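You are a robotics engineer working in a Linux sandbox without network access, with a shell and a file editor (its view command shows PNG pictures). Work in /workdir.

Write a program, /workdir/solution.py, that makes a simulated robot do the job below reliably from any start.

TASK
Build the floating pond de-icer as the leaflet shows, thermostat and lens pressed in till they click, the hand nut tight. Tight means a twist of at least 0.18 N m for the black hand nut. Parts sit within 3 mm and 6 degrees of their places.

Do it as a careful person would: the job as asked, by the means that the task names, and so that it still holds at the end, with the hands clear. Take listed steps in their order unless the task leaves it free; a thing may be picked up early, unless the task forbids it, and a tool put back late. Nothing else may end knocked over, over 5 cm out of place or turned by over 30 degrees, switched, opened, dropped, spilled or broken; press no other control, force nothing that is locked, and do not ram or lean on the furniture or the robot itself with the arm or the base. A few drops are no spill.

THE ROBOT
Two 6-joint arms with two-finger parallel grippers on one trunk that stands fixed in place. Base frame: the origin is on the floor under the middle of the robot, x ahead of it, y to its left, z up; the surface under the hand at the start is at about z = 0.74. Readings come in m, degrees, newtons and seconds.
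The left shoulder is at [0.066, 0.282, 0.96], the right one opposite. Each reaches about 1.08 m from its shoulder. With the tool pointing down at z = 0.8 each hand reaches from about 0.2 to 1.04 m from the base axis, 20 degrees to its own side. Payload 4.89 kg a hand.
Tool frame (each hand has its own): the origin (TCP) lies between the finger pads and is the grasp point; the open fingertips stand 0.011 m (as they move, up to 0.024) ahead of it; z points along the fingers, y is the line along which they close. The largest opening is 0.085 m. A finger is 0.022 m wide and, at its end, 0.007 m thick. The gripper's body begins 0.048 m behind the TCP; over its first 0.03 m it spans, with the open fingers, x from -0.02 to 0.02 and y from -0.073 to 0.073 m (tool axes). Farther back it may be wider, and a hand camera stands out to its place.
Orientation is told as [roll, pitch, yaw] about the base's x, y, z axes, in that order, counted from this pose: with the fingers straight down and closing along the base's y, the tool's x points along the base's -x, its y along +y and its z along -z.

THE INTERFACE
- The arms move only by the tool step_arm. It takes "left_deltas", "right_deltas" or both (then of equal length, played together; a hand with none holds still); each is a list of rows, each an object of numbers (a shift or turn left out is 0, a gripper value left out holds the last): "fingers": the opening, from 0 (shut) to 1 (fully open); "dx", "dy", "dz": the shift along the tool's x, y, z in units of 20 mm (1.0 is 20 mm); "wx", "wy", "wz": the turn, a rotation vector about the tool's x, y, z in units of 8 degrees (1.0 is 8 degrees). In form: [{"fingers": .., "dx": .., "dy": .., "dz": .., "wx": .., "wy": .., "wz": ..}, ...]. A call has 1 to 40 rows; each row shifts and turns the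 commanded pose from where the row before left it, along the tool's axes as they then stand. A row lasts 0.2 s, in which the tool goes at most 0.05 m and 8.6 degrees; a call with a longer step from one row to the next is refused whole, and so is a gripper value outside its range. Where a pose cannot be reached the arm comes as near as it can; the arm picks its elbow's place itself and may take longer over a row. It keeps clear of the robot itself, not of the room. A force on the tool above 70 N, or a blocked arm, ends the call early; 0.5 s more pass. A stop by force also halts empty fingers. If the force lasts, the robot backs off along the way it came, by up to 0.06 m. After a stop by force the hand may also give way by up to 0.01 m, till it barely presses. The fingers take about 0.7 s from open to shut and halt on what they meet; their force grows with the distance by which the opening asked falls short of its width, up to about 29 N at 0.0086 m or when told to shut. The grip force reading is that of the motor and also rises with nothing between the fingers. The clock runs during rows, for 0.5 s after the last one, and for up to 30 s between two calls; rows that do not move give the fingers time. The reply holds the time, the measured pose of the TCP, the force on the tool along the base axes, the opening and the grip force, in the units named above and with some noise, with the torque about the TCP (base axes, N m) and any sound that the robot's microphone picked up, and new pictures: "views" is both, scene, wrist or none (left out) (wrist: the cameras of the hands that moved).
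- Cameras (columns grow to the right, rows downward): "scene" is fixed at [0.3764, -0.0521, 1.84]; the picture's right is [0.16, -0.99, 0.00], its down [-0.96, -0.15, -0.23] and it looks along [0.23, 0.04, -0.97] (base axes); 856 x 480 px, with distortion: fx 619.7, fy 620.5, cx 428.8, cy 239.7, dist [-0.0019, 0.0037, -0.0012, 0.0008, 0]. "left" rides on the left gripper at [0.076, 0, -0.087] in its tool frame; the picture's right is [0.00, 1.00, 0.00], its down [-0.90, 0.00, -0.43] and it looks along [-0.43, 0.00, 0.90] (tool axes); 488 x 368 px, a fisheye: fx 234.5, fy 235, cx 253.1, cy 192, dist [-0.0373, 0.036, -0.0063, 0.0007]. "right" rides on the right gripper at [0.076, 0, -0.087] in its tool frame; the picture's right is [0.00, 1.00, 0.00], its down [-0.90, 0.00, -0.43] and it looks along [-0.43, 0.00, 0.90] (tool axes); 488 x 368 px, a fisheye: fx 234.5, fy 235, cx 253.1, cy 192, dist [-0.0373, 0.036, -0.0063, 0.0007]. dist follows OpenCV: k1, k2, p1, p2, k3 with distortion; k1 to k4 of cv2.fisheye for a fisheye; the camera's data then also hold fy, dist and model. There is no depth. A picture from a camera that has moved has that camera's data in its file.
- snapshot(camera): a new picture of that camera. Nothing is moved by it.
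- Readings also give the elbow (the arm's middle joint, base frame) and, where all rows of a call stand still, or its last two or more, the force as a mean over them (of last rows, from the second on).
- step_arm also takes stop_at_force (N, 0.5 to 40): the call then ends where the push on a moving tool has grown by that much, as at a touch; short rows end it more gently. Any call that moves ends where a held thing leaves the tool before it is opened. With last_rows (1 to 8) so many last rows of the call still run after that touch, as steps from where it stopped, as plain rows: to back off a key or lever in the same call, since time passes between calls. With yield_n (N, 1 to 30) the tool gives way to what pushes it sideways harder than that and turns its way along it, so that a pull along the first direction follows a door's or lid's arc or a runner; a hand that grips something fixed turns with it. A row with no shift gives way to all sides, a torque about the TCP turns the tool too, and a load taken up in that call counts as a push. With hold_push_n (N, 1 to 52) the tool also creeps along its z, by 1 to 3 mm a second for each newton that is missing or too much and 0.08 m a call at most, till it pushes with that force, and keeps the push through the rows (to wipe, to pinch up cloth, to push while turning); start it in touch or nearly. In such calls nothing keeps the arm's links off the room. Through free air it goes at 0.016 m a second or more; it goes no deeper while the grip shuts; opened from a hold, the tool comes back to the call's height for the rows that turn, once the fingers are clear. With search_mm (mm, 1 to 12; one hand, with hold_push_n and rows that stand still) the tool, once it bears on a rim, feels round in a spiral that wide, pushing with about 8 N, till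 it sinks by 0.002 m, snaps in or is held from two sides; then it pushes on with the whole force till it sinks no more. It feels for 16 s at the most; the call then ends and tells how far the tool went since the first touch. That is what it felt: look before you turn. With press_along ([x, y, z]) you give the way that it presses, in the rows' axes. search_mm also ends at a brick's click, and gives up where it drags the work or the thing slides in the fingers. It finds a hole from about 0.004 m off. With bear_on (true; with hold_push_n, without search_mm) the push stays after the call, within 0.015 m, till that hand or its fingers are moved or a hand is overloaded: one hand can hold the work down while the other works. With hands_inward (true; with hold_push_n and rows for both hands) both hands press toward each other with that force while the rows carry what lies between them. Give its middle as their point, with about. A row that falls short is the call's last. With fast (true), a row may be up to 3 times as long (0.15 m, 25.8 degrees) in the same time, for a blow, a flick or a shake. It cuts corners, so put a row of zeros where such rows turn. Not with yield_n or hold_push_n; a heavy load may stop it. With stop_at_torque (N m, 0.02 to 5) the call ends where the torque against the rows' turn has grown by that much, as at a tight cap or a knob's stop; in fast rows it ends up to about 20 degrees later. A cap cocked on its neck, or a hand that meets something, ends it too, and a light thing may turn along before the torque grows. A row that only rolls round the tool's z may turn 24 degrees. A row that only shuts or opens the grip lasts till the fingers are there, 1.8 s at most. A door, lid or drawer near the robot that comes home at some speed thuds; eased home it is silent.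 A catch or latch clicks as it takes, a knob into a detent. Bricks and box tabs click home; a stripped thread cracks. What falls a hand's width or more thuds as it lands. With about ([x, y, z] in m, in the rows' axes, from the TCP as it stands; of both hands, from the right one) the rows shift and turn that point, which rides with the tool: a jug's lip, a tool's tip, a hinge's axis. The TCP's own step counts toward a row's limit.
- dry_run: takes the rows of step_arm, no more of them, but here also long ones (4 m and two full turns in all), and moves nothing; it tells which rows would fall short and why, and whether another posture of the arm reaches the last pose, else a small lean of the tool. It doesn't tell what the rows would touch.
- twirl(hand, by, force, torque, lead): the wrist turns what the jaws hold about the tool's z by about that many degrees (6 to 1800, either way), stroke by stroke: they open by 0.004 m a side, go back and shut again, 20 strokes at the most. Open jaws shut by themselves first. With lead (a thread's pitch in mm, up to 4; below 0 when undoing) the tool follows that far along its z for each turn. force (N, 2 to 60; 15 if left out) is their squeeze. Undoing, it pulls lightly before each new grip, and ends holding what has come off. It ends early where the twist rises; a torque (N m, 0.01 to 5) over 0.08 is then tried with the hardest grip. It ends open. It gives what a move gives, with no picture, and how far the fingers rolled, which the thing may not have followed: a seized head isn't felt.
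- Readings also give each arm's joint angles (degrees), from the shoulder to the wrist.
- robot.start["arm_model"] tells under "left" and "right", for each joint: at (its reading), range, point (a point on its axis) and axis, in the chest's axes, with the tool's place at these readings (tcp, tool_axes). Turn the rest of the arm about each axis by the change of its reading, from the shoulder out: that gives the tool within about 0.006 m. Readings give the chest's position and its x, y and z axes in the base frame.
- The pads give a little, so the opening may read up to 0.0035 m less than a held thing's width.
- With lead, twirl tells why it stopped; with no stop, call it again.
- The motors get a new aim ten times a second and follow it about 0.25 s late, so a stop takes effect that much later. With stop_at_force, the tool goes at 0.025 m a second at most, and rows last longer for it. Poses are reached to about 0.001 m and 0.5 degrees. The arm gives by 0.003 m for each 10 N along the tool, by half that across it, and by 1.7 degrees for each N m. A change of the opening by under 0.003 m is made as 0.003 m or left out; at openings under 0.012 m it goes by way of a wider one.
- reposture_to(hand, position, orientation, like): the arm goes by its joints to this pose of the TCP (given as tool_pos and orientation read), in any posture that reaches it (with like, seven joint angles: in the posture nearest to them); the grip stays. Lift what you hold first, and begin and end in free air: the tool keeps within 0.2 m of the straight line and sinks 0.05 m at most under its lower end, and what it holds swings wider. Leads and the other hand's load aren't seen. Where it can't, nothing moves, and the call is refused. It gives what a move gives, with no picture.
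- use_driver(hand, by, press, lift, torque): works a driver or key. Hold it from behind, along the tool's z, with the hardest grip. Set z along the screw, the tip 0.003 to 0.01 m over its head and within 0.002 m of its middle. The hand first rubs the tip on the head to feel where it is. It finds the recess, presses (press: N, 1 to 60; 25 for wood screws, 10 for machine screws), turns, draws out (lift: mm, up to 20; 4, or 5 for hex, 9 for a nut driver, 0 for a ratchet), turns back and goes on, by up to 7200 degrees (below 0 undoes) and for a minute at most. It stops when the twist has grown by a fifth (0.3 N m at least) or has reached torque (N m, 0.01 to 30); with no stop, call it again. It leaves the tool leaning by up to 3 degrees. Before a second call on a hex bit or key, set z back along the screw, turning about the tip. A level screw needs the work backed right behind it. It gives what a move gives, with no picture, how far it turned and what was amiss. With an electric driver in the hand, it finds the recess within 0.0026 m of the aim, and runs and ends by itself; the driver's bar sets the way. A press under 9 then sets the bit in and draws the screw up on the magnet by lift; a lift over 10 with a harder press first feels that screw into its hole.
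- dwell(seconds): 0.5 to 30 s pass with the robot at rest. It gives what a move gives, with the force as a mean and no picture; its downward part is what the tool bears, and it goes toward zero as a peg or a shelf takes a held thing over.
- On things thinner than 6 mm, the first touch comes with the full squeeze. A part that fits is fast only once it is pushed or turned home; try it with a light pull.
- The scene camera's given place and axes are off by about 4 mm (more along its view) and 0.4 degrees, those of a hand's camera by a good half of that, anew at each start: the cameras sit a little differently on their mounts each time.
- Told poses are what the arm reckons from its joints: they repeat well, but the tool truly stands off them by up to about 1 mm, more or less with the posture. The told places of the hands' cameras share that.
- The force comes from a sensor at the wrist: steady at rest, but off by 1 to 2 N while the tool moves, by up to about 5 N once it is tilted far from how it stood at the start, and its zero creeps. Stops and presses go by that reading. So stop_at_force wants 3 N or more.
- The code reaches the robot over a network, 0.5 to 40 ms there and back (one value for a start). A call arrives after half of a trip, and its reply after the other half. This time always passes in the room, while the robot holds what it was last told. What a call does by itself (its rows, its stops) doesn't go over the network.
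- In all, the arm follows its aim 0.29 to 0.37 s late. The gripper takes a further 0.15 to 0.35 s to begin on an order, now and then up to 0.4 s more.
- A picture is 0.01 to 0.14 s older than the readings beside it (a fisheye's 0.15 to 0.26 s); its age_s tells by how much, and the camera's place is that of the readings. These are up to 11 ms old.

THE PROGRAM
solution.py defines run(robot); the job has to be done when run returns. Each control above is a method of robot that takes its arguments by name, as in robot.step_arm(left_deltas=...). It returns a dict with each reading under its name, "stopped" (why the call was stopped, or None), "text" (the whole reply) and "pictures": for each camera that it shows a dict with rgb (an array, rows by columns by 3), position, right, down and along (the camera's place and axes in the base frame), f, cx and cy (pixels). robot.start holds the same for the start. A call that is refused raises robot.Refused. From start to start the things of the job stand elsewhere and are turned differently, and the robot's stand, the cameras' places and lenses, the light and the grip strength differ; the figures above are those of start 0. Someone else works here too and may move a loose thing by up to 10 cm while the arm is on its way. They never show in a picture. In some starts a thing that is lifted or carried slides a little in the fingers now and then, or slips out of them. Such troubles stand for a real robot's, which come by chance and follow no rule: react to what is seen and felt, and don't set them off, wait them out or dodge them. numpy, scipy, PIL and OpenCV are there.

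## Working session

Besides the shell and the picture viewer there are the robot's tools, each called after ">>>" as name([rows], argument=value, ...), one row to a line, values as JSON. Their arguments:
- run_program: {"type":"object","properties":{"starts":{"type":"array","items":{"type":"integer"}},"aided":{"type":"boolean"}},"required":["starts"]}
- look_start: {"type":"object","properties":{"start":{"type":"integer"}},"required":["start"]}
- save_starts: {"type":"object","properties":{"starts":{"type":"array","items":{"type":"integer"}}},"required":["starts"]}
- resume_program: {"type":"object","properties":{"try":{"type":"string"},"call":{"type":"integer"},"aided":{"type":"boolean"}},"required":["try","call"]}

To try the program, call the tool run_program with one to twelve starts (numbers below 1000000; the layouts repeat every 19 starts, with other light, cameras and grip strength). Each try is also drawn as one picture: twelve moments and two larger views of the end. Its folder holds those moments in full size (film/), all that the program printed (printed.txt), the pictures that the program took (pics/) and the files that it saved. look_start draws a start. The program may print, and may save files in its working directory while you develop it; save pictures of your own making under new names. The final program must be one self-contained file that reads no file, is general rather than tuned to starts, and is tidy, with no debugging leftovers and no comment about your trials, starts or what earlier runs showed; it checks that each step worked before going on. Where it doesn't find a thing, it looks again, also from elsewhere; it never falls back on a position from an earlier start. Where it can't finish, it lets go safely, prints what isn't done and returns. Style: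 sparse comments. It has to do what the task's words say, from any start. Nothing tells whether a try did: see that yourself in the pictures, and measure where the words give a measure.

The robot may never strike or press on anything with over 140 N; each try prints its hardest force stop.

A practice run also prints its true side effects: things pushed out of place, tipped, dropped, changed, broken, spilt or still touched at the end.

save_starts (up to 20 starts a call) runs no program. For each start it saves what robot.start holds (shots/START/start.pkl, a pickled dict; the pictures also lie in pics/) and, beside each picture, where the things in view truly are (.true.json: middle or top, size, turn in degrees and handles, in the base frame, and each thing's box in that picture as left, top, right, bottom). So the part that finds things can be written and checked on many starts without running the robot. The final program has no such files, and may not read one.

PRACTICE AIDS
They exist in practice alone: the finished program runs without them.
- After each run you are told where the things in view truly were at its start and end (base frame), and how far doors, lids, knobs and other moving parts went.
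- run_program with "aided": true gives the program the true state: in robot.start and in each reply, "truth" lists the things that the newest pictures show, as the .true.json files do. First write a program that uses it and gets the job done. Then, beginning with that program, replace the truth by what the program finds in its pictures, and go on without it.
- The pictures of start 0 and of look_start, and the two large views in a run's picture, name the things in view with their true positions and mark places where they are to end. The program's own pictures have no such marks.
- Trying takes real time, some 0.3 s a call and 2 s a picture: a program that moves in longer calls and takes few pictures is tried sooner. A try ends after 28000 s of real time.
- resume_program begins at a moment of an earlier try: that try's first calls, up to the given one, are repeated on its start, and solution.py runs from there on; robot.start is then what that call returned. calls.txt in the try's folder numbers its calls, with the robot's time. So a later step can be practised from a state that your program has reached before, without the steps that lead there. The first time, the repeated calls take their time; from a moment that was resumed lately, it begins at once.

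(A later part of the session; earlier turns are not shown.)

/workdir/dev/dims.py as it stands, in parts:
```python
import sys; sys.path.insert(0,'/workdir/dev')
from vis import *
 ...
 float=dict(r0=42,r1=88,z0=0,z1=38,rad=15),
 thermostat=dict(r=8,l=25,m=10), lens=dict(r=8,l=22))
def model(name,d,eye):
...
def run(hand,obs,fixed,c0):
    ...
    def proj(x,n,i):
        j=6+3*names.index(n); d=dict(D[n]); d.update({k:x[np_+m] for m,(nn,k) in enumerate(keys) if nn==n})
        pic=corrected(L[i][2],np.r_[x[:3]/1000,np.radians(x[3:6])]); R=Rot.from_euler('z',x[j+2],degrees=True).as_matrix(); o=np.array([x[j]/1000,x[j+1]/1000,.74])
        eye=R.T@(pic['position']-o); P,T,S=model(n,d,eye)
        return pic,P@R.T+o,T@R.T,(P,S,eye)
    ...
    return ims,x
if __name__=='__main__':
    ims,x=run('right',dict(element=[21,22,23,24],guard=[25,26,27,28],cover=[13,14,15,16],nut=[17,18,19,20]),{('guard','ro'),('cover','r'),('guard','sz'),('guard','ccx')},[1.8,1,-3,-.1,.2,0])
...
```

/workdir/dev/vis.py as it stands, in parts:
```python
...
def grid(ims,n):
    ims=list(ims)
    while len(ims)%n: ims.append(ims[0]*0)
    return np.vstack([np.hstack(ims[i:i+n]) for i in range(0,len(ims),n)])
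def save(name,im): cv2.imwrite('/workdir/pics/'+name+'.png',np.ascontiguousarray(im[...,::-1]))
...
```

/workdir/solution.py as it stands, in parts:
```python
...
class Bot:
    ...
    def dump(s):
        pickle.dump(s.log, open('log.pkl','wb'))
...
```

```bash
mkdir -p /workdir/src; cd /workdir; cat > src/a_geom.py <<'EOF'
"""Builds the floating pond de-icer: element, thermostat, float, cover, hand nut, lens."""
import itertools
import math

import cv2
import numpy as np
from scipy.spatial.transform import Rotation

MM = 0.001
TABLE = 0.74
FLIP = np.diag([-1.0, 1.0, -1.0, 1.0])


class Unfinished(Exception):
    """The job cannot go on."""


class Setback(Exception):
    """One attempt at a step failed; the step may be tried again."""


# ---------------------------------------------------------------- poses

def shift(x=0.0, y=0.0, z=0.0):
    pose = np.eye(4)
    pose[:3, 3] = x, y, z
    return pose


def turn(axis, degrees):
    pose = np.eye(4)
    pose[:3, :3] = Rotation.from_euler(axis, degrees, degrees=True).as_matrix()
    return pose


def nudge(step):
    """Pose from a shift and a rotation vector."""
    pose = shift(*step[:3])
    pose[:3, :3] = Rotation.from_rotvec(step[3:]).as_matrix()
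    return pose


def step_of(pose):
    return np.r_[pose[:3, 3], Rotation.from_matrix(pose[:3, :3]).as_rotvec()]


def inv(pose):
    return np.linalg.inv(pose)


def apply(pose, points):
    return np.asarray(points) @ pose[:3, :3].T + pose[:3, 3]


def placed(x, y, height=0.0, yaw=0.0):
    return shift(x, y, TABLE + height) @ turn('z', yaw)


def heading(vector):
    return math.degrees(math.atan2(vector[1], vector[0]))


def wrap(degrees, period=360.0):
    return (degrees + period / 2) % period - period / 2


def angle_between(a, b):
    return math.degrees(math.atan2(np.linalg.norm(np.cross(a, b)), np.dot(a, b)))


def apart(a, b):
    """Level distance between two poses."""
    return float(np.linalg.norm(a[:2, 3] - b[:2, 3]))


def tip_reach(opening):
    """How far the fingertips stand ahead of the TCP."""
    return float(np.interp(opening / MM, [0, 16, 34, 46, 60, 73, 85],
                           [24, 24.5, 23.5, 21.9, 19, 15.4, 11])) * MM


EOF
cat > src/b_shapes.py <<'EOF'
# ---------------------------------------------------------------- shapes (given in mm)

class Shape:
    """Rings and boxes that hide things, with the edges that a camera sees on them."""

    SPACING = 2.0

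    def __init__(self):
        self.rings, self.boxes, self.walls, self.tyres = [], [], [], []
        self.points, self.tangents = np.zeros((0, 3)), np.zeros((0, 3))

    def ring(self, inner, outer, z0, z1, x=0.0):
        self.rings.append(np.array([x, inner, outer, z0, z1]) * MM)
        return self

    def box(self, low, high):
        self.boxes.append((np.minimum(low, high) * MM, np.maximum(low, high) * MM))
        return self

    def curve(self, points):
        points = np.asarray(points, float) * MM
        steps = np.diff(points, axis=0)
        self.points = np.vstack([self.points, points[:-1] + steps / 2])
        self.tangents = np.vstack([self.tangents, steps / np.linalg.norm(steps, axis=1)[:, None]])
        return self

    def circle(self, radius, z, x=0.0, lobes=0.0):
        count = int(np.clip(2 * np.pi * radius / 1.5, 24, 110))
        a = np.linspace(0, 2 * np.pi, count + 1)
        r = radius / math.cos(np.pi / count) + lobes * np.cos(8 * a)
        return self.curve(np.stack([x + r * np.cos(a), r * np.sin(a), np.full_like(a, z)], 1))

    def line(self, start, end):
        count = max(2, int(math.dist(start, end) / self.SPACING))
        return self.curve(np.linspace(start, end, count + 1))

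    def wall(self, radius, z0, z1, x=0.0):
        """A round wall, seen as two lines."""
        self.walls.append(np.array([x, radius, z0, z1]) * MM)
        return self

    def tyre(self, inner, outer, z0, z1, corner):
        """A ring with rounded corners, seen as two outlines."""
        self.tyres.append(np.array([inner, outer, z0, z1, corner]) * MM)
        return self

    def edges(self, eye):
        points, tangents = [self.points], [self.tangents]
        for x, radius, z0, z1 in self.walls:
            towards = math.atan2(eye[1], eye[0] - x)
            spread = math.acos(min(1.0, radius / max(math.hypot(eye[0] - x, eye[1]), 1e-9)))
            z = np.arange(z0 + 0.75 * MM, z1, 1.5 * MM)
            for a in (towards - spread, towards + spread):
                points.append(np.stack(np.broadcast_arrays(
                    x + radius * math.cos(a), radius * math.sin(a), z), 1))
                tangents.append(np.tile([0.0, 0.0, 1.0], (len(z), 1)))
        a = np.linspace(0, 2 * np.pi, 100, endpoint=False)
        radial = np.stack([np.cos(a), np.sin(a), 0 * a], 1)
        for inner, outer, z0, z1, corner in self.tyres:
            for side, centre in ((1, outer - corner), (-1, inner + corner)):
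                rim = radial * centre + [0, 0, (z0 + z1) / 2]
                for _ in range(3):
                    sight = eye - rim
                    normal = side * np.stack([sight[:, 2], -(sight * radial).sum(1)])
                    normal /= np.linalg.norm(normal, axis=0)
                    rim = radial * (centre + corner * normal[0])[:, None]
                    rim[:, 2] = np.where(normal[1] > 0, z1 - corner, z0 + corner) + corner * normal[1]
                points.append(rim)
                tangents.append(np.cross([0, 0, 1], radial))
        return np.vstack(points), np.vstack(tangents)

    def contains(self, points, margin=0.0):
        x, y, z = np.moveaxis(points, -1, 0)
        inside = np.zeros(x.shape, bool)
        for cx, inner, outer, z0, z1 in self.rings:
            r = np.hypot(x - cx, y)
            inside |= ((r < outer + margin) & (z > z0 - margin) & (z < z1 + margin)
                       & (r > inner - margin if inner else True))
        for low, high in self.boxes:
            inside |= ((points > low - margin) & (points < high + margin)).all(-1)
        return inside


def guard_shape():
    s = Shape().ring(65.5, 73, 0, 36).ring(0, 5, 0, 101).ring(0, 15, 0, 10)
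    s.box((13.5, -14.3, 0), (43, 14.3, 11))
    s.circle(73, 36).circle(65.5, 36).circle(73, 0).circle(15, 10).wall(5, 20, 88)
    s.line((13.5, -14, 11), (13.5, 14, 11)).line((43, -11, 11), (43, 11, 11))
    for side in (1, -1):
        s.box((20, side * 11.5, 0), (43, side * 14.3, 18))
        s.line((20, side * 14.3, 18), (43, side * 14.3, 18))
        for a in (45, 135, 225, 315):
            s.line(*apply(turn('z', a), [(20, side * 3.5, 3), (57, side * 3.5, 3)]))
    return s


def element_shape():
    s = Shape().ring(5.4, 14, 0, 22.5).ring(8.6, 11.6, 0, 16, -31).ring(0, 8.5, 0, 69, 32.5)
    s.ring(48, 55, 0, 6).box((12, -11, 0), (54, 11, 15)).box((-40, -6, 0), (-10, 6, 8))
    s.circle(14, 22.5).circle(5.2, 22.5).circle(11.6, 16, -31).circle(8.9, 16, -31)
    s.circle(8.5, 68.5, 32.5).circle(8.5, 15, 32.5).wall(8.5, 15, 68, 32.5)
    s.line((15, 11, 15), (54, 11, 15)).line((15, -11, 15), (54, -11, 15))
    return s.line((54, -11, 15), (54, 11, 15))


def cover_shape():
    s = Shape().ring(0, 58, 0, 4).ring(5.5, 17, 0, 17).ring(8.4, 11.4, 0, 11, -35)
    s.circle(58, 4).circle(58, 0).circle(17, 17).circle(5.5, 17).circle(9.7, 4, 33)
    return s.circle(11.4, 11, -35).circle(8.3, 11, -35)


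def nut_shape():
    s = Shape().ring(3.5, 15.5, 7, 19).ring(3.5, 10, 0, 7)
    return s.circle(16.2, 19, lobes=0.7).circle(16.2, 7, lobes=0.7).circle(3.5, 19)


def gripper_shape(opening):
    s = Shape().box((-22, -75, -150), (22, 75, -45))
    half, tip = opening / MM / 2, tip_reach(opening) / MM
    for side in (1, -1):
        s.box((-12, side * (half - 0.5), tip + 1), (12, side * (half + 9), tip - 40))
        s.box((-15, side * (half + 4), tip - 18), (15, side * (half + 17), tip - 45))
        s.box((-21, side * (half - 3), tip - 38), (21, side * (half + 34), -50))
    return s


SHAPES = {
    'guard': guard_shape(),
    'element': element_shape(),
    'thermostat': Shape().ring(0, 8, 0, 25).circle(8, 0).circle(8, 10).circle(8, 25).wall(8, 0, 25),
    'float': Shape().ring(45, 85, 3, 35).tyre(42, 88, 0, 38, 15),
    'cover': cover_shape(),
    'nut': nut_shape(),
    'lens': (Shape().ring(0, 8, 0, 19).ring(0, 6.5, 0, 22).circle(8, 0).circle(8, 19)
             .circle(6.5, 22).wall(8, 0, 19)),
}


EOF
cat > src/c_view.py <<'EOF'
# ---------------------------------------------------------------- pictures and edge fitting

class View:
    """A picture, the camera's pose and the things that ride in front of it."""

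    def __init__(self, picture, correction=None, riders=()):
        self.rgb = np.ascontiguousarray(picture['rgb'][..., :3])
        self.focal = np.array([picture['f'], picture.get('fy', picture['f'])])
        self.centre = np.array([picture['cx'], picture['cy']])
        self.dist = np.r_[picture.get('dist', ()), np.zeros(5)]
        self.fisheye = picture.get('model') == 'fisheye'
        u, _, vt = np.linalg.svd(np.stack([picture[k] for k in ('right', 'down', 'along')], 1))
        self.told = shift(*picture['position'])
        self.told[:3, :3] = u @ vt
        self.correction = np.zeros(6) if correction is None else correction
        self.riders = list(riders)
        root = np.sqrt(self.rgb.astype(np.float32))
        grey = root.mean(2, keepdims=True)
        self.tone = (2 * root - grey) * np.float32(12 / np.percentile(grey, 70))
        self._tensor = None

    @property
    def pose(self):
        return self.told @ nudge(self.correction)

    def project(self, points):
        x, y, z = np.moveaxis(apply(inv(self.pose), points), -1, 0)
        k = self.dist
        if self.fisheye:
            r = np.hypot(x, y) + 1e-12
            t = np.arctan2(r, z)
            t2 = t * t
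            gain = t * (1 + t2 * (k[0] + t2 * (k[1] + t2 * (k[2] + t2 * k[3])))) / r
            flat = np.stack([x * gain, y * gain], -1)
        else:
            a, b = x / np.maximum(z, 1e-3), y / np.maximum(z, 1e-3)
            r2 = np.minimum(a * a + b * b, 2.0)
            gain = 1 + r2 * (k[0] + r2 * (k[1] + r2 * k[4]))
            flat = np.stack([a * gain + 2 * k[2] * a * b + k[3] * (r2 + 2 * a * a),
                             b * gain + 2 * k[3] * a * b + k[2] * (r2 + 2 * b * b)], -1)
        return flat * self.focal + self.centre

    def in_frame(self, pixels):
        height, width = self.rgb.shape[:2]
        inside = ((pixels > 3) & (pixels < (width - 4, height - 4))).all(-1)
        if self.fisheye:
            inside &= np.linalg.norm(pixels - self.centre, axis=-1) < 1.02 * self.focal[0]
        return inside

    def sees(self, points, bodies=()):
        sight = self.pose[:3, 3] - points
        sight /= np.linalg.norm(sight, axis=1)[:, None]
        depths = np.r_[1:10:1.0, 10:40:2.0, 40:200:4.0] * MM
        rays = points[:, None] + sight[:, None] * depths[:, None]
        seen = self.in_frame(self.project(points))
        for shape, pose in [*self.riders, *bodies]:
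            seen &= ~shape.contains(apply(inv(pose), rays), -0.25 * MM).any(1)
        return seen

    def sample(self, image, pixels, order=cv2.INTER_LINEAR):
        pixels = pixels.astype(np.float32)
        return cv2.remap(image, pixels[..., 0], pixels[..., 1], order)

    def edge_strength(self, pixels, normals):
        """0..1: how clearly an edge with that normal runs through these pixels."""
        if self._tensor is None:
            smooth = cv2.GaussianBlur(self.tone, (0, 0), 0.7)
            gy, gx = np.gradient(smooth, axis=(0, 1))
            self._tensor = np.stack([(gx * gx).sum(2), (gx * gy).sum(2), (gy * gy).sum(2)], -1)
        xx, xy, yy = np.moveaxis(self.sample(self._tensor, pixels), -1, 0)
        nx, ny = normals[..., 0], normals[..., 1]
        across = np.maximum(nx * nx * xx + 2 * nx * ny * xy + ny * ny * yy, 0)
        clear = np.maximum(across - 3 * (xx + yy - across), 0)
        return np.sqrt(clear / (clear + 1.0))

    def nearest_edges(self, pixels, normals, reach):
        """Distance along each normal to the likeliest edge, and its contrast."""
        t = np.arange(-reach - 1, reach + 1.01, 0.5)
        line = pixels[:, None] + normals[:, None] * t[:, None]
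        side = (normals[:, ::-1] * (-1, 1))[:, None]
        profile = sum(self.sample(self.tone, line + k * side, cv2.INTER_CUBIC) for k in (-1, 0, 1)) / 3
        slope = np.linalg.norm(profile[:, 2:] - profile[:, :-2], axis=2)
        left, mid, right, t = slope[:, :-2], slope[:, 1:-1], slope[:, 2:], t[2:-2]
        merit = mid * ((mid >= left) & (mid > right)) * np.exp(-0.85 * (t / reach) ** 2)
        best = (np.arange(len(pixels)), merit.argmax(1))
        bend = np.minimum(left[best] - 2 * mid[best] + right[best], -1e-6)
        between = np.clip(0.25 * (left[best] - right[best]) / bend, -0.5, 0.5)
        return t[best[1]] + between, mid[best] * (merit[best] > 0)


class Trace:
    """The visible edge points of a shape in one view."""

    def __init__(self, view, shape, pose, bodies):
        points, tangents = shape.edges(apply(inv(pose), view.pose[:3, 3]))
        seen = view.sees(apply(pose, points), [(shape, pose), *bodies])
        self.view, self.points, self.tangents = view, points[seen], tangents[seen]

    def project(self, pose):
        pixels = self.view.project(apply(pose, self.points))
        along = self.view.project(apply(pose, self.points + 1e-4 * self.tangents)) - pixels
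        along /= np.linalg.norm(along, axis=1)[:, None] + 1e-12
        return pixels, along[:, ::-1] * (-1, 1)


def traces_of(views, shape, pose, bodies):
    traces = (Trace(view, shape, pose, bodies) for view in views)
    return [trace for trace in traces if len(trace.points) >= 10]


def search(views, shape, poses, bodies=()):
    """The pose among these whose edges the pictures show best, and its score."""
    poses = np.asarray(poses)
    scores, count = np.zeros(len(poses)), 0
    for trace in traces_of(views, shape, poses[len(poses) // 2], bodies):
        keep = slice(None, None, 1 + len(trace.points) // 220)
        ends = (trace.points[keep], trace.points[keep] + 1e-4 * trace.tangents[keep])
        here, there = (trace.view.project(p @ poses[:, :3, :3].transpose(0, 2, 1) + poses[:, None, :3, 3])
                       for p in ends)
        along = (there - here) / (np.linalg.norm(there - here, axis=2, keepdims=True) + 1e-12)
        scores += trace.view.edge_strength(here, along[..., ::-1] * (-1, 1)).sum(1)
        count += here.shape[1]
    return poses[scores.argmax()], scores.max() / max(count, 1)


def poses_round(pose, frame, **spans):
    """Poses near this one; spans give (half range, step) in mm or degrees along the frame's axes."""
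    axes = []
    for key in ('x', 'y', 'z', 'rx', 'ry', 'rz'):
        half, step = spans.get(key, (0, 1))
        count = int(round(half / step))
        axes.append(np.arange(-count, count + 1) * step * (MM if len(key) == 1 else np.pi / 180))
    steps = np.array(list(itertools.product(*axes)))
    moves = np.tile(np.eye(4), (len(steps), 1, 1))
    moves[:, :3, 3] = steps[:, :3]
    moves[:, :3, :3] = Rotation.from_rotvec(steps[:, 3:]).as_matrix()
    return frame @ moves @ inv(frame) @ pose


def refine(views, shape, pose, frame, spread, bodies=(), calibrate=False, reaches=(2.5, 2, 1.5, 1.5)):
    """Fits a shape to the edges. Returns its pose and the share of its edges that were found.

    spread says how far (mm, degrees) it may move along the frame's axes. With calibrate,
    the correction that the views share is fitted too.
    """
    units = np.array([MM] * 3 + [np.pi / 180] * 3)
    prior = np.maximum(spread, 1e-4) * units
    local, state, match = inv(frame) @ pose, np.zeros(6), 0.0
    if calibrate:
        correction = views[0].correction
        prior = np.r_[prior, np.array([3, 3, 5, 0.3, 0.3, 0.3]) * units]
    for reach in reaches:
        offsets, contrasts, slopes = [], [], []
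        for trace in traces_of(views, shape, pose, bodies):
            view = trace.view
            pixels, normals = trace.project(pose)
            offset, contrast = view.nearest_edges(pixels, normals, reach)
            world = apply(pose, trace.points)
            slope = np.stack([((view.project(world + 1e-5 * axis) - pixels) * normals).sum(1) / 1e-5
                              for axis in np.eye(3)], 1)
            blocks = []
            for sign, origin in [(1, frame @ shift(*state[:3]))] + [(-1, view.pose)] * calibrate:
                blocks += [sign * slope @ origin[:3, :3],
                           sign * np.cross(world - origin[:3, 3], slope) @ origin[:3, :3]]
            offsets.append(offset)
            contrasts.append(contrast)
            slopes.append(np.hstack(blocks))
        if not offsets:
            return pose, 0.0
        offset, contrast, slope = np.concatenate(offsets), np.concatenate(contrasts), np.vstack(slopes)
        trust = np.clip((contrast - 0.3) / 1.5, 0, 1) / 0.8 ** 2
        known = np.r_[state, correction] if calibrate else state
        step = np.zeros(len(prior))
        for _ in range(5):
            weight = trust / (1 + ((offset - slope @ step) / (0.3 * reach)) ** 2)
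            step = np.linalg.solve(slope.T @ (slope * weight[:, None]) + np.diag(prior ** -2.0),
                                   slope.T @ (weight * offset) - known / prior ** 2)
        state += step[:6]
        if calibrate:
            correction += step[6:]
        pose = frame @ nudge(state) @ local
        match = float(np.mean((np.abs(offset - slope @ step) < 0.7) & (contrast > 0.6)))
    return pose, match


EOF
cat > src/d_arm.py <<'EOF'
# ---------------------------------------------------------------- arms

def tool_at(point, yaw, lean=0.0):
    """Tool pose; at yaw 0 the camera is on the robot's side, and lean lifts the camera."""
    return shift(*point) @ turn('z', yaw) @ turn('y', lean) @ FLIP


def split(pose):
    """A tool pose's tilt from the vertical, as a rotation vector, and its yaw about its own axis."""
    axis = np.cross([0, 0, -1], pose[:3, 2])
    tilt = axis / max(np.linalg.norm(axis), 1e-12) * math.radians(angle_between([0, 0, -1], pose[:3, 2]))
    return tilt, heading(Rotation.from_rotvec(-tilt).apply(-pose[:3, 0]))


class Arm:
    """One arm with its readings; keeps track of the commanded pose."""

    def __init__(self, robot, side):
        self.robot, self.side = robot, side
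        self.sign = 1 if side == 'left' else -1
        model = robot.start['arm_model'][side]
        point = np.array(model['point']) + robot.start['chest position']
        axis = np.array(model['axis'][1])
        self.shoulder = point[0]
        self.offset = abs((point[6] - point[0]) @ axis)
        self.length = sum(np.linalg.norm(np.cross(point[b] - point[a], axis)) for a, b in ((1, 3), (3, 4)))
        self.link = np.linalg.norm(point[6] - point[5])
        self.hand = np.linalg.norm(np.array(model['tcp']) + robot.start['chest position'] - point[6])
        self.correction = np.zeros(6)
        self.read(robot.start)
        self.forget_aim()

    def read(self, reply):
        side = self.side
        self.pose = shift(*reply[side + '_tool_pos']) @ turn('xyz', reply[side + '_orientation']) @ FLIP
        self.opening = reply[side + '_grip_width']
        self.force = np.array(reply.get(side + '_mean force', reply[side + '_force']))
        self.torque = np.array(reply[side + '_wrist_torque'])
        self.reply = reply
        return reply

    def forget_aim(self):
        self.aim, self.samples = self.pose.copy(), 1

    def posture(self, pose):
        """Spare reach at this tool pose, and the wrist's roll."""
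        wrist = pose[:3, 3] - self.hand * pose[:3, 2] - self.shoulder
        span = max(math.hypot(*wrist[:2]), self.offset + 1e-6)
        bearing = math.radians(heading(wrist)) + self.sign * math.asin(self.offset / span)
        across = np.array([-math.sin(bearing), math.cos(bearing), 0])
        link = np.cross(pose[:3, 2], across)
        link /= np.linalg.norm(link)
        stretch = np.linalg.norm(np.cross(wrist - self.link * link, across))
        roll = math.degrees(math.atan2(-link @ pose[:3, 1], -link @ pose[:3, 0]))
        return self.length - stretch, roll

    def reaches(self, pose, spare=0.012):
        left, roll = self.posture(pose)
        return spare < left < self.length - 0.26 and abs(roll) < 168

    def path(self, start, goal, speed=0.03):
        """Poses a row apart, eased at both ends, that keep the wrist inside its range."""
        (tilt0, yaw0), (tilt1, yaw1) = split(start), split(goal)
        rolled = self.posture(goal)[1] - self.posture(start)[1]
        spin = rolled + wrap(yaw1 - yaw0 - rolled)
        distance = np.linalg.norm(goal[:3, 3] - start[:3, 3])
        rows = max(distance / speed, math.hypot(spin, math.degrees(np.linalg.norm(tilt1 - tilt0))) / 7.0)
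        weights = np.ones(max(1, math.ceil(rows)))
        if rows > 2 and speed > 0.01:
            weights = np.r_[0.3, 0.7, weights[1:], 0.7, 0.3]
        poses = []
        for t in np.cumsum(weights) / weights.sum():
            point = start[:3, 3] + t * (goal[:3, 3] - start[:3, 3])
            poses.append(nudge(np.r_[point, tilt0 + t * (tilt1 - tilt0)]) @ turn('z', yaw0 + t * spin) @ FLIP)
        return poses

    def play(self, poses, opening=None, **options):
        """Runs through the poses. Returns why the call stopped, or None."""
        for first in range(0, len(poses), 40):
            batch, rows = poses[first:first + 40], []
            for before, after in zip([self.aim] + batch, batch):
                step = step_of(inv(before) @ after) / np.array([0.02] * 3 + [math.radians(8)] * 3)
                rows.append(dict(zip(('dx', 'dy', 'dz', 'wx', 'wy', 'wz'), np.round(step, 6).tolist())))
            if opening is not None:
                rows[0]['fingers'] = float(np.clip(opening / 0.085, 0, 1))
            start = self.aim
            stopped = self.read(self.robot.step_arm(**{self.side + '_deltas': rows}, **options))['stopped']
            self.aim = batch[-1]
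            if stopped or 'hold_push_n' in options:
                way = self.aim[:3, 3] - start[:3, 3]
                if stopped and 'as far along' in stopped and np.allclose(start[:3, :3], self.aim[:3, :3], atol=1e-4):
                    self.aim = shift(*way * ((self.pose[:3, 3] - start[:3, 3]) @ way) / (way @ way + 1e-12)) @ start
                else:
                    self.forget_aim()
                return stopped
        return None

    def move(self, *goals, speed=0.03, opening=None, **options):
        """A move through free air; the readings then correct the tracked aim."""
        poses = [self.aim]
        for goal in goals:
            poses += self.path(poses[-1], goal, speed)
        stopped = self.play(poses[1:] + [poses[-1]] * 2, opening, **options)
        if stopped:
            raise Setback(f'{self.side} arm: {stopped}')
        error = step_of(inv(self.aim) @ self.pose)
        if np.linalg.norm(error[:3]) < 0.008:
            self.samples = 1 if np.linalg.norm(error[:3]) > 0.002 else min(self.samples + 1, 8)
            self.aim = self.aim @ nudge(error / self.samples)
        else:
            raise Setback(f'{self.side} arm fell short')

    def feel(self, goal, force=4.0, step=0.002, **options):
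        """A straight move that ends at a touch. Returns whether it touched."""
        start = self.aim
        way = goal[:3, 3] - start[:3, 3]
        rows = min(40, max(1, math.ceil(np.linalg.norm(way) / step)))
        poses = [shift(*way * (k + 1) / rows) @ start for k in range(rows)]
        return bool(self.play(poses, stop_at_force=force, **options))

    def grip(self, opening):
        self.play([self.aim], opening)

    def rest(self, rows=2):
        self.play([self.aim] * rows)

    def look(self):
        picture = self.robot.snapshot(camera=self.side)['pictures'][self.side]
        return View(picture, self.correction, [(gripper_shape(self.opening), self.pose)])


EOF
python3 - <<'EOF'
import pickle,sys
exec(open('/workdir/src/a_geom.py').read()+open('/workdir/src/b_shapes.py').read()+open('/workdir/src/c_view.py').read()+open('/workdir/src/d_arm.py').read())
class R: start=pickle.load(open('/workdir/shots/10/start.pkl','rb'))
A={s:Arm(R,s) for s in ('left','right')}
for a in A.values(): print(a.shoulder,a.offset,a.length,a.link,a.hand)
L=pickle.load(open('/workdir/runs/003_start10/log.pkl','rb'))
for n,c,pic,t,r in L[::2]:
    a=A[c]; a.read(r); j=r[c+'_joint angles']
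    print(c,np.round(a.posture(a.pose),3),j[6],round(.817-math.sqrt(.425**2+.392**2+2*.425*.392*math.cos(math.radians(j[3]))),3), np.round(split(a.pose)[1],1), r[c+'_orientation'])
EOF
```

```text
[0.0598 0.42   0.96  ] 0.13397213 0.817038031743913 0.14150257948178882 0.14200003521126336
[ 0.0598 -0.42    0.96  ] 0.13399381000000002 0.8170012731563119 0.14133085296565634 0.14210017593233315
right [  0.043 -23.976] 24.7 0.0 -0.2 [0.2, -16.2, -0.2]
right [ 0.042 -8.681] 9.0 0.016 0.2 [0.1, -22.1, 0.2]
right [  0.043 -18.017] 18.7 0.023 -0.3 [-0.1, -22.0, -0.3]
right [ 2.1000e-02 -2.1242e+01] 22.1 0.001 -0.3 [0.2, -21.6, -0.3]
right [ 0.13  -9.841] 10.2 0.104 0.2 [0.0, -14.5, 0.2]
right [  0.202 -21.361] 22.1 0.183 -0.2 [0.2, -14.8, -0.2]
right [  0.156 -94.201] 96.1 0.103 -70.0 [-0.1, -15.0, -70.0]
right [ 0.342 -3.576] 3.8 0.325 0.2 [-0.2, -15.0, 0.2]
right [  0.295 -77.942] 80.2 0.246 -70.1 [-0.1, -14.8, -70.1]
right [0.412 8.039] -8.5 0.396 -0.2 [0.2, -15.0, -0.2]
right [  0.379 -65.791] 68.2 0.337 -70.0 [0.0, -14.8, -70.0]
right [  0.497 -14.341] 15.2 0.465 -0.1 [0.3, -15.0, -0.1]
right [  0.414 -91.117] 93.8 0.349 -70.1 [0.1, -14.9, -70.1]
right [  0.348 -30.992] 32.3 0.311 0.1 [0.2, -15.2, 0.1]
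right [   0.243 -105.928] 108.0 0.172 -70.0 [-0.1, -15.1, -70.0]
left [ 0.555 10.439] 11.1 0.511 -0.0 [-0.1, -15.4, 0.0]
left [  0.552 -49.857] -53.0 0.503 -49.9 [-0.1, -15.0, -49.9]
left [0.23 6.08] 6.3 0.214 0.2 [0.0, -14.7, 0.2]
left [  0.227 -45.868] -47.4 0.204 -49.9 [-0.2, -15.0, -49.9]
```

```bash
cd /workdir; python3 - <<'EOF'
s=open('src/d_arm.py').read()
s=s.replace("""        self.link = np.linalg.norm(point[6] - point[5])
        self.hand = np.linalg.norm(np.array(model['tcp']) + robot.start['chest position'] - point[6])
""","""        self.link = abs((point[6] - point[4]) @ model['axis'][5])
        self.hand = abs(np.subtract(model['tcp'], model['point'][5]) @ model['axis'][6])
""")
open('src/d_arm.py','w').write(s)
EOF
cat > dev/x1.py <<'EOF'
import pickle
LOG=[]
def fmt(p):
    return f"({p[0,3]*1000:.1f},{p[1,3]*1000:.1f},{(p[2,3]-TABLE)*1000:.1f}) yaw {heading(p[:3,0]):.1f} tilt {angle_between(p[:3,2],[0,0,1]):.1f}"
def fs(p):
    s=step_of(p); return str(np.round(np.r_[s[:3]*1000,np.degrees(s[3:])],1))
def note(tag,view,items):
    LOG.append((tag,dict(rgb=view.rgb,told=view.told,corr=view.correction.copy(),focal=view.focal,centre=view.centre,dist=view.dist,riders=[p for _,p in view.riders]),items))
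    pickle.dump(LOG,open('log.pkl','wb'))
def true_pose(robot,name,cam='scene'):
    for c in (cam,'right','left'):
        for t in robot.snapshot(camera=c)['truth']:
            if t['name'].endswith(name):
                x,y,z=t['centre']
                if t['tilt']>45: return placed(x,y,.008,t['yaw'])@turn('y',90)@shift(z=-t['size'][2]/2)
                return placed(x,y,0,t['yaw']+90)
def st(a,tag):
    print(tag,a.reply['clock'],fmt(a.pose@FLIP),'F',a.force,'T',a.torque,'w',a.opening,a.reply[a.side+'_grasp_force'],[l for l in a.reply['text'].split('\n') if not l.startswith(('left','right','chest','clock'))])
LEN={'thermostat':.025,'lens':.022}
def study(a,name,guess,bodies=(),span=5):
    v=a.look(); S=SHAPES[name]
    c=guess@shift(z=LEN[name]/2) if name in LEN else guess
    F=shift(*c[:3,3])
    p,sc=search([v],S,poses_round(guess,F,x=(span,1),y=(span,1),rz=(6,3) if name!='nut' else (21,7)),bodies)
    p,m=refine([v],S,p,F,[5,5,0,0,0,10],bodies)
    print('study',name,fmt(p),'guess',fmt(guess),round(sc,2),round(m,2)); note('study',v,[(name,p)])
    return p
def in_hand(a,name,hold,v=None):
    v=v or a.look(); S=SHAPES[name]; g=a.pose@hold; F=a.pose@shift(z=.015)
    p,sc=search([v],S,poses_round(g,F,x=(3,1),y=(1,1),ry=(4,2)))
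    p,m=refine([v],S,p,F,[2,1,.5,1,2,3])
    print('in hand',name,fs(inv(F)@p@inv(g)@F),round(sc,2),round(m,2)); note('held',v,[(name,p)])
    return inv(a.pose)@p
def up(p,h): return shift(z=h)@p
def at_height(p,h): return shift(z=TABLE+h-p[2,3])@p
def travel(a,goal,h=.19,**k):
    a.move(at_height(a.aim,h),at_height(goal,h),goal,**k)
def pick(robot,a,name,grasp,opening,pose=None,hover=.05):
    p=true_pose(robot,name) if pose is None else pose
    travel(a,up(grasp(p),hover),opening=opening)
    p=study(a,name,true_pose(robot,name,a.side) if pose is None else pose)
    a.move(up(grasp(p),hover))
    print('touch',a.feel(grasp(p),5,.005)); a.rest()
    p=study(a,name,p,span=2)
    a.move(grasp(p)); a.grip(0); st(a,'shut')
    hold=inv(a.pose)@p
    a.move(up(a.aim,.02),speed=.01); st(a,'lifted')
    return in_hand(a,name,hold)
def calibrate(a,g):
    views=[]
    for dx,dy,h,yaw in ((0,0,.13,0),(.04,.03,.16,-70),(.04,-.03,.16,70),(.07,0,.2,0)):
        a.move(tool_at(g[:3,3]+(dx,dy,h),yaw),opening=.085); views.append(a.look())
    F=shift(*g[:3,3]); S=SHAPES['guard']
    p,sc=search(views[:1],S,poses_round(g,F,x=(8,1),y=(8,1),rz=(6,3)))
    p,m=refine(views,S,p,F,[9,9,0,0,0,9],calibrate=True,reaches=(7,6,5,4,3,2.5,2,1.5,1.5,1.5))
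    print('calib',np.round(a.correction*np.array([1000]*3+[57.3]*3),2),fmt(p),sc,m)
    for v in views: note('calib',v,[('guard',p)])
    return p
def lower(a,goal,force=6):
    t=a.feel(up(goal,-.004),force,.003); a.rest(); st(a,'lowered %s gap %.1f'%(t,(a.pose[2,3]-goal[2,3])*1000))
    return a.pose[2,3]-goal[2,3]
def stand(robot,a,name,spot,yaw):
    L=LEN[name]
    def flat(p):
        c=apply(p,[0,0,L/2]); y=heading(p[:3,2]); y=wrap(y,180)
        return tool_at((c[0],c[1],TABLE+.0265),y)
    hold=pick(robot,a,name,flat,.04)
    goal=placed(*spot,.008,yaw)@turn('y',90)@shift(z=-L/2)
    y=split(a.aim)[1]+wrap(yaw-heading((a.aim@hold)[:3,2]))
    g=tool_at((*spot,TABLE+.0265),y)
    travel(a,up(g,.015)); lower(a,g,4); p=a.pose@hold; a.grip(.035); a.move(up(a.aim,.05))
    c=apply(p,[0,0,L/2]); p=placed(c[0],c[1],.008,heading(p[:3,2]))@turn('y',90)@shift(z=-L/2)
    p=study(a,name,p)
    def slant(p):
        c=apply(p,[0,0,.015]); T=tool_at((c[0],c[1],TABLE+.0015),heading(p[:3,2]),55)
        return T@shift(.011,0,-.0245)
    a.move(slant(p)@shift(z=-.03),opening=.04); p=study(a,name,p)
    print(a.feel(slant(p),4,.003)); a.rest(); a.move(slant(p)); p=study(a,name,p,span=2); a.grip(0); st(a,'shut slant'); hold=inv(a.pose)@p
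    a.move(up(a.aim,.04),speed=.01)
    g=placed(*spot,0,yaw)@inv(hold)
    g=placed(*spot)@turn('z',wrap(yaw-split(g)[1]))@inv(placed(*spot))@g
    a.move(up(g,.02)); hold=in_hand(a,name,hold); print(fmt(a.pose@hold))
    lower(a,g,3); note('stand',a.look(),[(name,a.pose@hold)]); a.grip(.035); a.move(a.aim@shift(z=-.04),speed=.01)
    return study(a,name,placed(*spot))
def insert(a,name,hold,base,basepose,rel,clear,bodies=()):
    goal=basepose@rel@inv(hold)
    travel(a,up(goal,clear),h=max(.19,goal[2,3]-TABLE+clear))
    for k in range(2):
        v=a.look(); hold=in_hand(a,name,hold,v)
        F=shift(*basepose[:3,3]); B=[(SHAPES[name],a.pose@hold),*bodies]
        basepose,m=refine([v],SHAPES[base],basepose,F,[2,2,0,0,0,2],B); print('base',fmt(basepose),m); note('insert',v,[(name,a.pose@hold),(base,basepose)])
        goal=basepose@rel@inv(hold)
        a.move(up(goal,clear))
    return hold,basepose,goal
def press(a,name,goal,hold):
    gap=lower(a,goal,5); note('touch',a.look(),[(name,a.pose@hold)])
    a.play([a.aim]*20,hold_push_n=15,search_mm=3); st(a,'search gap %.1f'%((a.pose[2,3]-goal[2,3])*1000)); note('searched',a.look(),[(name,a.pose@hold)])
    a.grip(.028); a.move(up(a.aim,.03),speed=.01); a.grip(0); note('free',a.look(),[(name,goal@hold)])
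    top=apply(goal@hold,[0,0,LEN[name]]); T=tool_at(top+(0,0,.024),split(a.aim)[1]); a.move(up(T,.012))
    for f in (4,10,20,30,40):
        a.feel(up(T,-.02),f,.001); a.rest(); st(a,'press %d gap %.1f'%(f,(a.pose[2,3]-T[2,3])*1000))
    a.move(up(a.aim,.04),opening=.04); note('done',a.look(),[(name,goal@hold)])
def run(robot):
    R=Arm(robot,'right'); L=Arm(robot,'left')
    hold=pick(robot,R,'guard',lambda p:tool_at(p[:3,3]+(0,0,.088),heading(p[:3,0])+180+45),.045)
    g=placed(.59,0.01)@inv(hold); R.move(up(g,.015)); lower(R,g,4); R.grip(.045); R.move(up(R.aim,.05))
    guard=calibrate(R,placed(.59,0.01))
    hold=pick(robot,R,'element',lambda p:tool_at(apply(p,[.0325,0,.0675]),heading(p[:3,0])),.045)
    hold,guard,goal=insert(R,'element',hold,'guard',guard,shift(z=.010),.097)
    lower(R,goal); note('in',R.look(),[('element',R.pose@hold)]); R.grip(.035); R.move(up(R.aim,.04))
    el=study(R,'element',guard@shift(z=.010),[(SHAPES['guard'],guard)])
    p=stand(robot,R,'thermostat',(.45,-.2),-90)
    hold=pick(robot,R,'thermostat',lambda p:tool_at(p[:3,3]+(0,0,.013+.0245),0),.04,p,.03)
    hold,el,goal=insert(R,'thermostat',placed(0,0,-TABLE,0)@hold,'element',el,shift(-.031,0,.008)@turn('z',heading((R.pose@hold)[:3,0])),.025,[(SHAPES['guard'],guard)])
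    press(R,'thermostat',goal,hold)
    travel(R,tool_at((.45,-.35,.95),0))
EOF
cat src/[a-d]_*.py dev/x1.py > solution.py
```

```text
(no output)
```

>>> run_program(starts=[10], aided=true)

```text
start 10: the program ran to its end; ended at 220 s after 120 calls; force stops 0; side effects: none; picture: runs/005_start10/film.png
truly, at the start (base frame, m): slotted heater guard middle [0.593, 0.016, 0.79], turned 91.0 degrees; heating element middle [0.545, -0.173, 0.774], turned -86.0 degrees; ring float middle [0.529, 0.214, 0.759], turned -83.0 degrees; teal cover middle [0.717, -0.246, 0.748], turned -97.0 degrees; red thermostat middle [0.754, -0.016, 0.748], turned -180.0 degrees; black hand nut middle [0.661, -0.367, 0.749], turned -106.0 degrees; amber lens middle [0.811, 0.21, 0.748], turned 137.0 degrees; leaflet middle [0.949, 0.0, 0.873], turned -90.0 degrees
truly, at the end (base frame, m): slotted heater guard middle [0.589, 0.01, 0.79], turned -87.0 degrees; heating element middle [0.589, 0.01, 0.784], turned -87.0 degrees; ring float middle [0.529, 0.214, 0.759], turned -83.0 degrees; teal cover middle [0.717, -0.246, 0.748], turned -97.0 degrees; red thermostat middle [0.558, 0.008, 0.769], turned 138.0 degrees; black hand nut middle [0.661, -0.367, 0.749], turned -106.0 degrees; amber lens middle [0.811, 0.21, 0.748], turned 137.0 degrees
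0.1 106.8 (449.0,-200.4,26.4) yaw 89.1 tilt 0.3 F [0.54 0.23 0.33] T [-0.06  0.09  0.01] w 0.016 37.5 []
study thermostat (444.2,-187.5,8.0) yaw 74.7 tilt 90.0 guess (448.2,-187.0,8.0) yaw -90.1 tilt 90.0 0.53 0.56
study thermostat (443.4,-188.0,8.0) yaw 80.8 tilt 90.0 guess (444.2,-187.5,8.0) yaw 74.7 tilt 90.0 0.58 0.6
False
study thermostat (443.8,-188.9,8.0) yaw 72.5 tilt 90.0 guess (443.4,-188.0,8.0) yaw 80.8 tilt 90.0 0.51 0.63
shut slant 123.5 (441.7,-216.6,25.2) yaw -91.1 tilt 55.1 F [-0.72  0.46  1.23] T [-0.24 -0.06 -0.06] w 0.0157 38.1 []
in hand thermostat [-0.2 -0.8  0.2  0.   1.9 -0.3] 0.64 0.78
(449.2,-199.4,19.6) yaw -90.4 tilt 1.8
lowered True gap 1.0 133.2 (449.2,-182.7,28.8) yaw -89.5 tilt 35.0 F [ 1.73 -1.01  0.23] T [ 0.12  0.19 -0.17] w 0.0157 37.5 []
study thermostat (448.3,-202.3,-0.0) yaw 3.2 tilt 0.0 guess (450.0,-200.0,0.0) yaw 0.0 tilt 0.0 0.58 0.63
study thermostat (448.1,-199.8,-0.0) yaw 6.4 tilt 0.0 guess (448.3,-202.3,-0.0) yaw 3.2 tilt 0.0 0.62 0.57
touch False
study thermostat (448.2,-199.5,-0.0) yaw 9.4 tilt 0.0 guess (448.1,-199.8,-0.0) yaw 6.4 tilt 0.0 0.59 0.7
shut 151.1 (447.6,-199.4,37.9) yaw 0.0 tilt 0.2 F [ 0.93 -0.14  0.44] T [0.01 0.13 0.01] w 0.0157 38.2 []
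lifted 152.8 (447.8,-199.5,57.9) yaw 0.0 tilt 0.2 F [ 0.65 -0.16 -0.18] T [0.03 0.11 0.  ] w 0.0157 37.8 []
in hand thermostat [-0.2  0.6  0.2  1.  -2.7  0.3] 0.47 0.64
in hand thermostat [-0.3  0.   0.2 -0.3 -0.9 -0.2] 0.57 0.68
base (590.2,11.6,10.0) yaw 2.1 tilt 0.0 0.7659574468085106
in hand thermostat [-0.  -0.1  0.1 -0.6 -1.5 -0.4] 0.57 0.72
base (590.2,11.3,10.0) yaw 2.4 tilt 0.0 0.6595744680851063
lowered True gap -0.8 165.7 (560.1,9.6,55.6) yaw 2.2 tilt 4.8 F [1.31 0.41 1.5 ] T [-0.01  0.12  0.  ] w 0.0157 37.6 []
search gap -2.9 183.0 (557.7,8.2,53.5) yaw 1.9 tilt 4.7 F [ 0.93 -0.33  8.1 ] T [-0.07  0.01  0.  ] w 0.0157 37.9 ['the right tool went since the first touch: [-0.002, -0.0017, -0.0012]']
press 4 gap -0.4 195.1 (558.9,10.4,66.6) yaw 1.9 tilt 0.3 F [ 0.83 -0.26  1.49] T [0.04 0.12 0.  ] w 0.0 28.3 []
press 10 gap -1.6 198.4 (559.2,10.3,65.4) yaw 1.9 tilt 0.2 F [1.76 0.43 2.17] T [-0.1   0.11  0.01] w 0.0 27.5 []
press 20 gap -1.6 202.1 (559.3,10.2,65.4) yaw 1.9 tilt 0.3 F [0.99 0.73 1.5 ] T [0.04 0.1  0.  ] w 0.0 30.9 []
press 30 gap -2.0 206.9 (559.2,10.3,65.0) yaw 1.9 tilt 0.3 F [0.66 0.29 3.17] T [-0.05  0.05  0.01] w 0.0 27.9 []
press 40 gap -2.1 212.4 (558.8,9.9,64.9) yaw 1.9 tilt 0.4 F [0.8  0.68 3.1 ] T [0.04 0.06 0.  ] w 0.0 27.9 []
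```

```bash
cd /workdir; cat runs/005*/printed.txt | cut -c1-330 | head -50
```

```text
study guard (593.7,14.9,-0.0) yaw -179.1 tilt 0.0 guess (593.0,16.0,0.0) yaw -179.0 tilt 0.0 0.52 0.41
touch False
study guard (593.5,15.0,-0.0) yaw -179.0 tilt 0.0 guess (593.7,14.9,-0.0) yaw -179.1 tilt 0.0 0.48 0.46
shut 13.2 (593.8,15.3,88.8) yaw 45.9 tilt 0.1 F [ 0.7  -0.35  0.5 ] T [0.04 0.23 0.  ] w 0.0099 38.4 []
lifted 14.9 (593.2,15.2,108.8) yaw 45.9 tilt 0.1 F [ 0.35 -0.08 -1.68] T [-0.03  0.05  0.  ] w 0.0099 37.7 []
in hand guard [-3.4  0.2  1.9  2.3  2.2  1.1] 0.47 0.55
lowered True gap 1.6 25.1 (591.5,13.3,92.1) yaw -133.8 tilt 3.7 F [ 0.9   0.14 -1.41] T [-0.03  0.14 -0.01] w 0.0099 37.4 []
calib [ 1.95  0.86 -6.81 -0.28  0.14  0.04] (591.0,12.0,-0.0) yaw 2.7 tilt 0.0 0.4858488156328531 0.7089056269384139
study element (545.0,-172.6,0.0) yaw 4.2 tilt 0.0 guess (545.0,-173.0,0.0) yaw 4.0 tilt 0.0 0.8 0.89
touch False
study element (544.9,-172.4,0.0) yaw 4.0 tilt 0.0 guess (545.0,-172.6,0.0) yaw 4.2 tilt 0.0 0.8 0.74
shut 60.5 (577.6,-170.3,66.9) yaw 4.0 tilt 0.0 F [0.34 0.28 0.29] T [-0.05  0.12  0.04] w 0.0179 37.7 []
lifted 62.1 (577.6,-170.4,86.8) yaw 4.0 tilt 0.1 F [ 0.72 -0.11 -2.37] T [ 0.03  0.08 -0.01] w 0.0179 37.8 []
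in hand element [-0.4  0.1  0.  -0.1  0.6  0.1] 0.72 0.76
in hand element [ 0.9 -0.  -0.4 -0.3 -1.1 -0.2] 0.69 0.71
base (591.1,11.9,-0.0) yaw 2.1 tilt 0.0 0.7260726072607261
in hand element [ 0.3 -0.3 -0.3  0.4 -0.3  0.1] 0.68 0.73
base (591.2,11.8,0.0) yaw 2.0 tilt 0.0 0.7636986301369864
lowered True gap 0.9 78.3 (623.4,13.0,77.2) yaw 2.1 tilt 0.9 F [ 0.38 -0.04  1.03] T [0.03 0.04 0.  ] w 0.0179 37.8 []
study element (589.9,11.9,10.0) yaw 2.1 tilt 0.0 guess (591.2,11.8,10.0) yaw 2.0 tilt 0.0 0.69 0.74
study thermostat (766.1,-13.4,8.0) yaw 4.8 tilt 90.0 guess (766.5,-16.0,8.0) yaw -180.0 tilt 90.0 0.61 0.61
touch False
study thermostat (767.2,-14.1,8.0) yaw 179.6 tilt 90.0 guess (766.1,-13.4,8.0) yaw 4.8 tilt 90.0 0.62 0.58
shut 94.4 (753.5,-14.0,26.5) yaw 1.2 tilt 0.1 F [ 0.56 -0.39  0.28] T [0.03 0.08 0.  ] w 0.016 37.6 []
lifted 96.1 (753.8,-14.2,46.3) yaw 1.2 tilt 0.1 F [ 0.77  0.24 -0.27] T [-0.05  0.16 -0.01] w 0.016 37.9 []
in hand thermostat [ 0.   1.   0.3  0.   3.9 -1. ] 0.61 0.74
lowered True gap -0.1 106.8 (449.0,-200.4,26.4) yaw 89.1 tilt 0.3 F [0.54 0.23 0.33] T [-0.06  0.09  0.01] w 0.016 37.5 []
study thermostat (444.2,-187.5,8.0) yaw 74.7 tilt 90.0 guess (448.2,-187.0,8.0) yaw -90.1 tilt 90.0 0.53 0.56
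study thermostat (443.4,-188.0,8.0) yaw 80.8 tilt 90.0 guess (444.2,-187.5,8.0) yaw 74.7 tilt 90.0 0.58 0.6
False
study thermostat (443.8,-188.9,8.0) yaw 72.5 tilt 90.0 guess (443.4,-188.0,8.0) yaw 80.8 tilt 90.0 0.51 0.63
shut slant 123.5 (441.7,-216.6,25.2) yaw -91.1 tilt 55.1 F [-0.72  0.46  1.23] T [-0.24 -0.06 -0.06] w 0.0157 38.1 []
in hand thermostat [-0.2 -0.8  0.2  0.   1.9 -0.3] 0.64 0.78
(449.2,-199.4,19.6) yaw -90.4 tilt 1.8
lowered True gap 1.0 133.2 (449.2,-182.7,28.8) yaw -89.5 tilt 35.0 F [ 1.73 -1.01  0.23] T [ 0.12  0.19 -0.17] w 0.0157 37.5 []
study thermostat (448.3,-202.3,-0.0) yaw 3.2 tilt 0.0 guess (450.0,-200.0,0.0) yaw 0.0 tilt 0.0 0.58 0.63
study thermostat (448.1,-199.8,-0.0) yaw 6.4 tilt 0.0 guess (448.3,-202.3,-0.0) yaw 3.2 tilt 0.0 0.62 0.57
touch False
study thermostat (448.2,-199.5,-0.0) yaw 9.4 tilt 0.0 guess (448.1,-199.8,-0.0) yaw 6.4 tilt 0.0 0.59 0.7
shut 151.1 (447.6,-199.4,37.9) yaw 0.0 tilt 0.2 F [ 0.93 -0.14  0.44] T [0.01 0.13 0.01] w 0.0157 38.2 []
lifted 152.8 (447.8,-199.5,57.9) yaw 0.0 tilt 0.2 F [ 0.65 -0.16 -0.18] T [0.03 0.11 0.  ] w 0.0157 37.8 []
in hand thermostat [-0.2  0.6  0.2  1.  -2.7  0.3] 0.47 0.64
in hand thermostat [-0.3  0.   0.2 -0.3 -0.9 -0.2] 0.57 0.68
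base (590.2,11.6,10.0) yaw 2.1 tilt 0.0 0.7659574468085106
in hand thermostat [-0.  -0.1  0.1 -0.6 -1.5 -0.4] 0.57 0.72
base (590.2,11.3,10.0) yaw 2.4 tilt 0.0 0.6595744680851063
lowered True gap -0.8 165.7 (560.1,9.6,55.6) yaw 2.2 tilt 4.8 F [1.31 0.41 1.5 ] T [-0.01  0.12  0.  ] w 0.0157 37.6 []
search gap -2.9 183.0 (557.7,8.2,53.5) yaw 1.9 tilt 4.7 F [ 0.93 -0.33  8.1 ] T [-0.07  0.01  0.  ] w 0.0157 37.9 ['the right tool went since the first touch: [-0.002, -0.0017, -0.0012]']
press 4 gap -0.4 195.1 (558.9,10.4,66.6) yaw 1.9 tilt 0.3 F [ 0.83 -0.26  1.49] T [0.04 0.12 0.  ] w 0.0 28.3 []
press 10 gap -1.6 198.4 (559.2,10.3,65.4) yaw 1.9 tilt 0.2 F [1.76 0.43 2.17] T [-0.1   0.11  0.01] w 0.0 27.5 []
```

```bash
cd /workdir; cat > dev/show.py <<'EOF'
import sys,pickle,glob
sys.path.insert(0,'/workdir/dev')
from vis import grid,save
for f in sorted(glob.glob('/workdir/src/[a-y]_*.py')): exec(open(f).read())
def mkview(d):
    T=d['told']
    v=View(dict(rgb=d['rgb'],f=d['focal'][0],fy=d['focal'][1],cx=d['centre'][0],cy=d['centre'][1],dist=d['dist'][:5],model='fisheye',position=T[:3,3],right=T[:3,0],down=T[:3,1],along=T[:3,2]),d['corr'].copy(),[(gripper_shape(d.get('opening',.016)),p) for p in d['riders']])
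    return v
def overlay(v,items,tag='',size=400,minr=35,dots=True,first=False):
    pts=[]
    for i,(n,p) in enumerate(items):
        t=Trace(v,SHAPES[n],p,[(SHAPES[m],q) for j,(m,q) in enumerate(items) if j!=i])
        if len(t.points): pts.append(t.project(p)[0])
    if not pts: pts=[np.array([[100,20.],[400,300]])]
    uv=pts[0] if first else np.vstack(pts); c=(uv.max(0)+uv.min(0))/2; k=size*.45/max(minr,(uv.max(0)-uv.min(0)).max()/2)
    im=cv2.warpAffine(v.rgb,np.array([[k,0,size/2-k*c[0]],[0,k,size/2-k*c[1]]]),(size,size),flags=cv2.INTER_CUBIC)
    im=(255*(im/255)**.75).astype(np.uint8)
    for j,q in enumerate(pts if dots else []):
        for p in (q-c)*k+size/2: cv2.circle(im,(int(round(p[0])),int(round(p[1]))),1,[(0,255,0),(0,128,255),(255,0,255)][j%3],-1)
    cv2.putText(im,tag,(3,14),0,.5,(255,255,0),1)
    return im
def load(run): return pickle.load(open(glob.glob(f'/workdir/runs/{int(run):03d}_*/log.pkl')[0],'rb'))
if __name__=='__main__':
    L=load(sys.argv[1])
    if len(sys.argv)==2: print([(i,l[0],l[2][0][0] if l[2] else '') for i,l in enumerate(L)])
    else:
        idx=eval(sys.argv[2]); size=int(sys.argv[3]) if len(sys.argv)>3 else 320
        save('a',grid([overlay(mkview(L[i][1]),L[i][2],f'{i} {L[i][0]}',size) for i in idx],1600//size))
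EOF
python3 dev/show.py 5; python3 dev/show.py 5 "[3,6,9,11,14,16,17,18,19,20,21,22,23,24,26,27,29,32,33,34]"
```

```text
[(0, 'study', 'guard'), (1, 'study', 'guard'), (2, 'held', 'guard'), (3, 'calib', 'guard'), (4, 'calib', 'guard'), (5, 'calib', 'guard'), (6, 'calib', 'guard'), (7, 'study', 'element'), (8, 'study', 'element'), (9, 'held', 'element'), (10, 'held', 'element'), (11, 'insert', 'element'), (12, 'held', 'element'), (13, 'insert', 'element'), (14, 'in', 'element'), (15, 'study', 'element'), (16, 'study', 'thermostat'), (17, 'study', 'thermostat'), (18, 'held', 'thermostat'), (19, 'study', 'thermostat'), (20, 'study', 'thermostat'), (21, 'study', 'thermostat'), (22, 'held', 'thermostat'), (23, 'stand', 'thermostat'), (24, 'study', 'thermostat'), (25, 'study', 'thermostat'), (26, 'study', 'thermostat'), (27, 'held', 'thermostat'), (28, 'held', 'thermostat'), (29, 'insert', 'thermostat'), (30, 'held', 'thermostat'), (31, 'insert', 'thermostat'), (32, 'touch', 'thermostat'), (33, 'searched', 'thermostat'), (34, 'free', 'thermostat'), (35, 'done', 'thermostat')]
```

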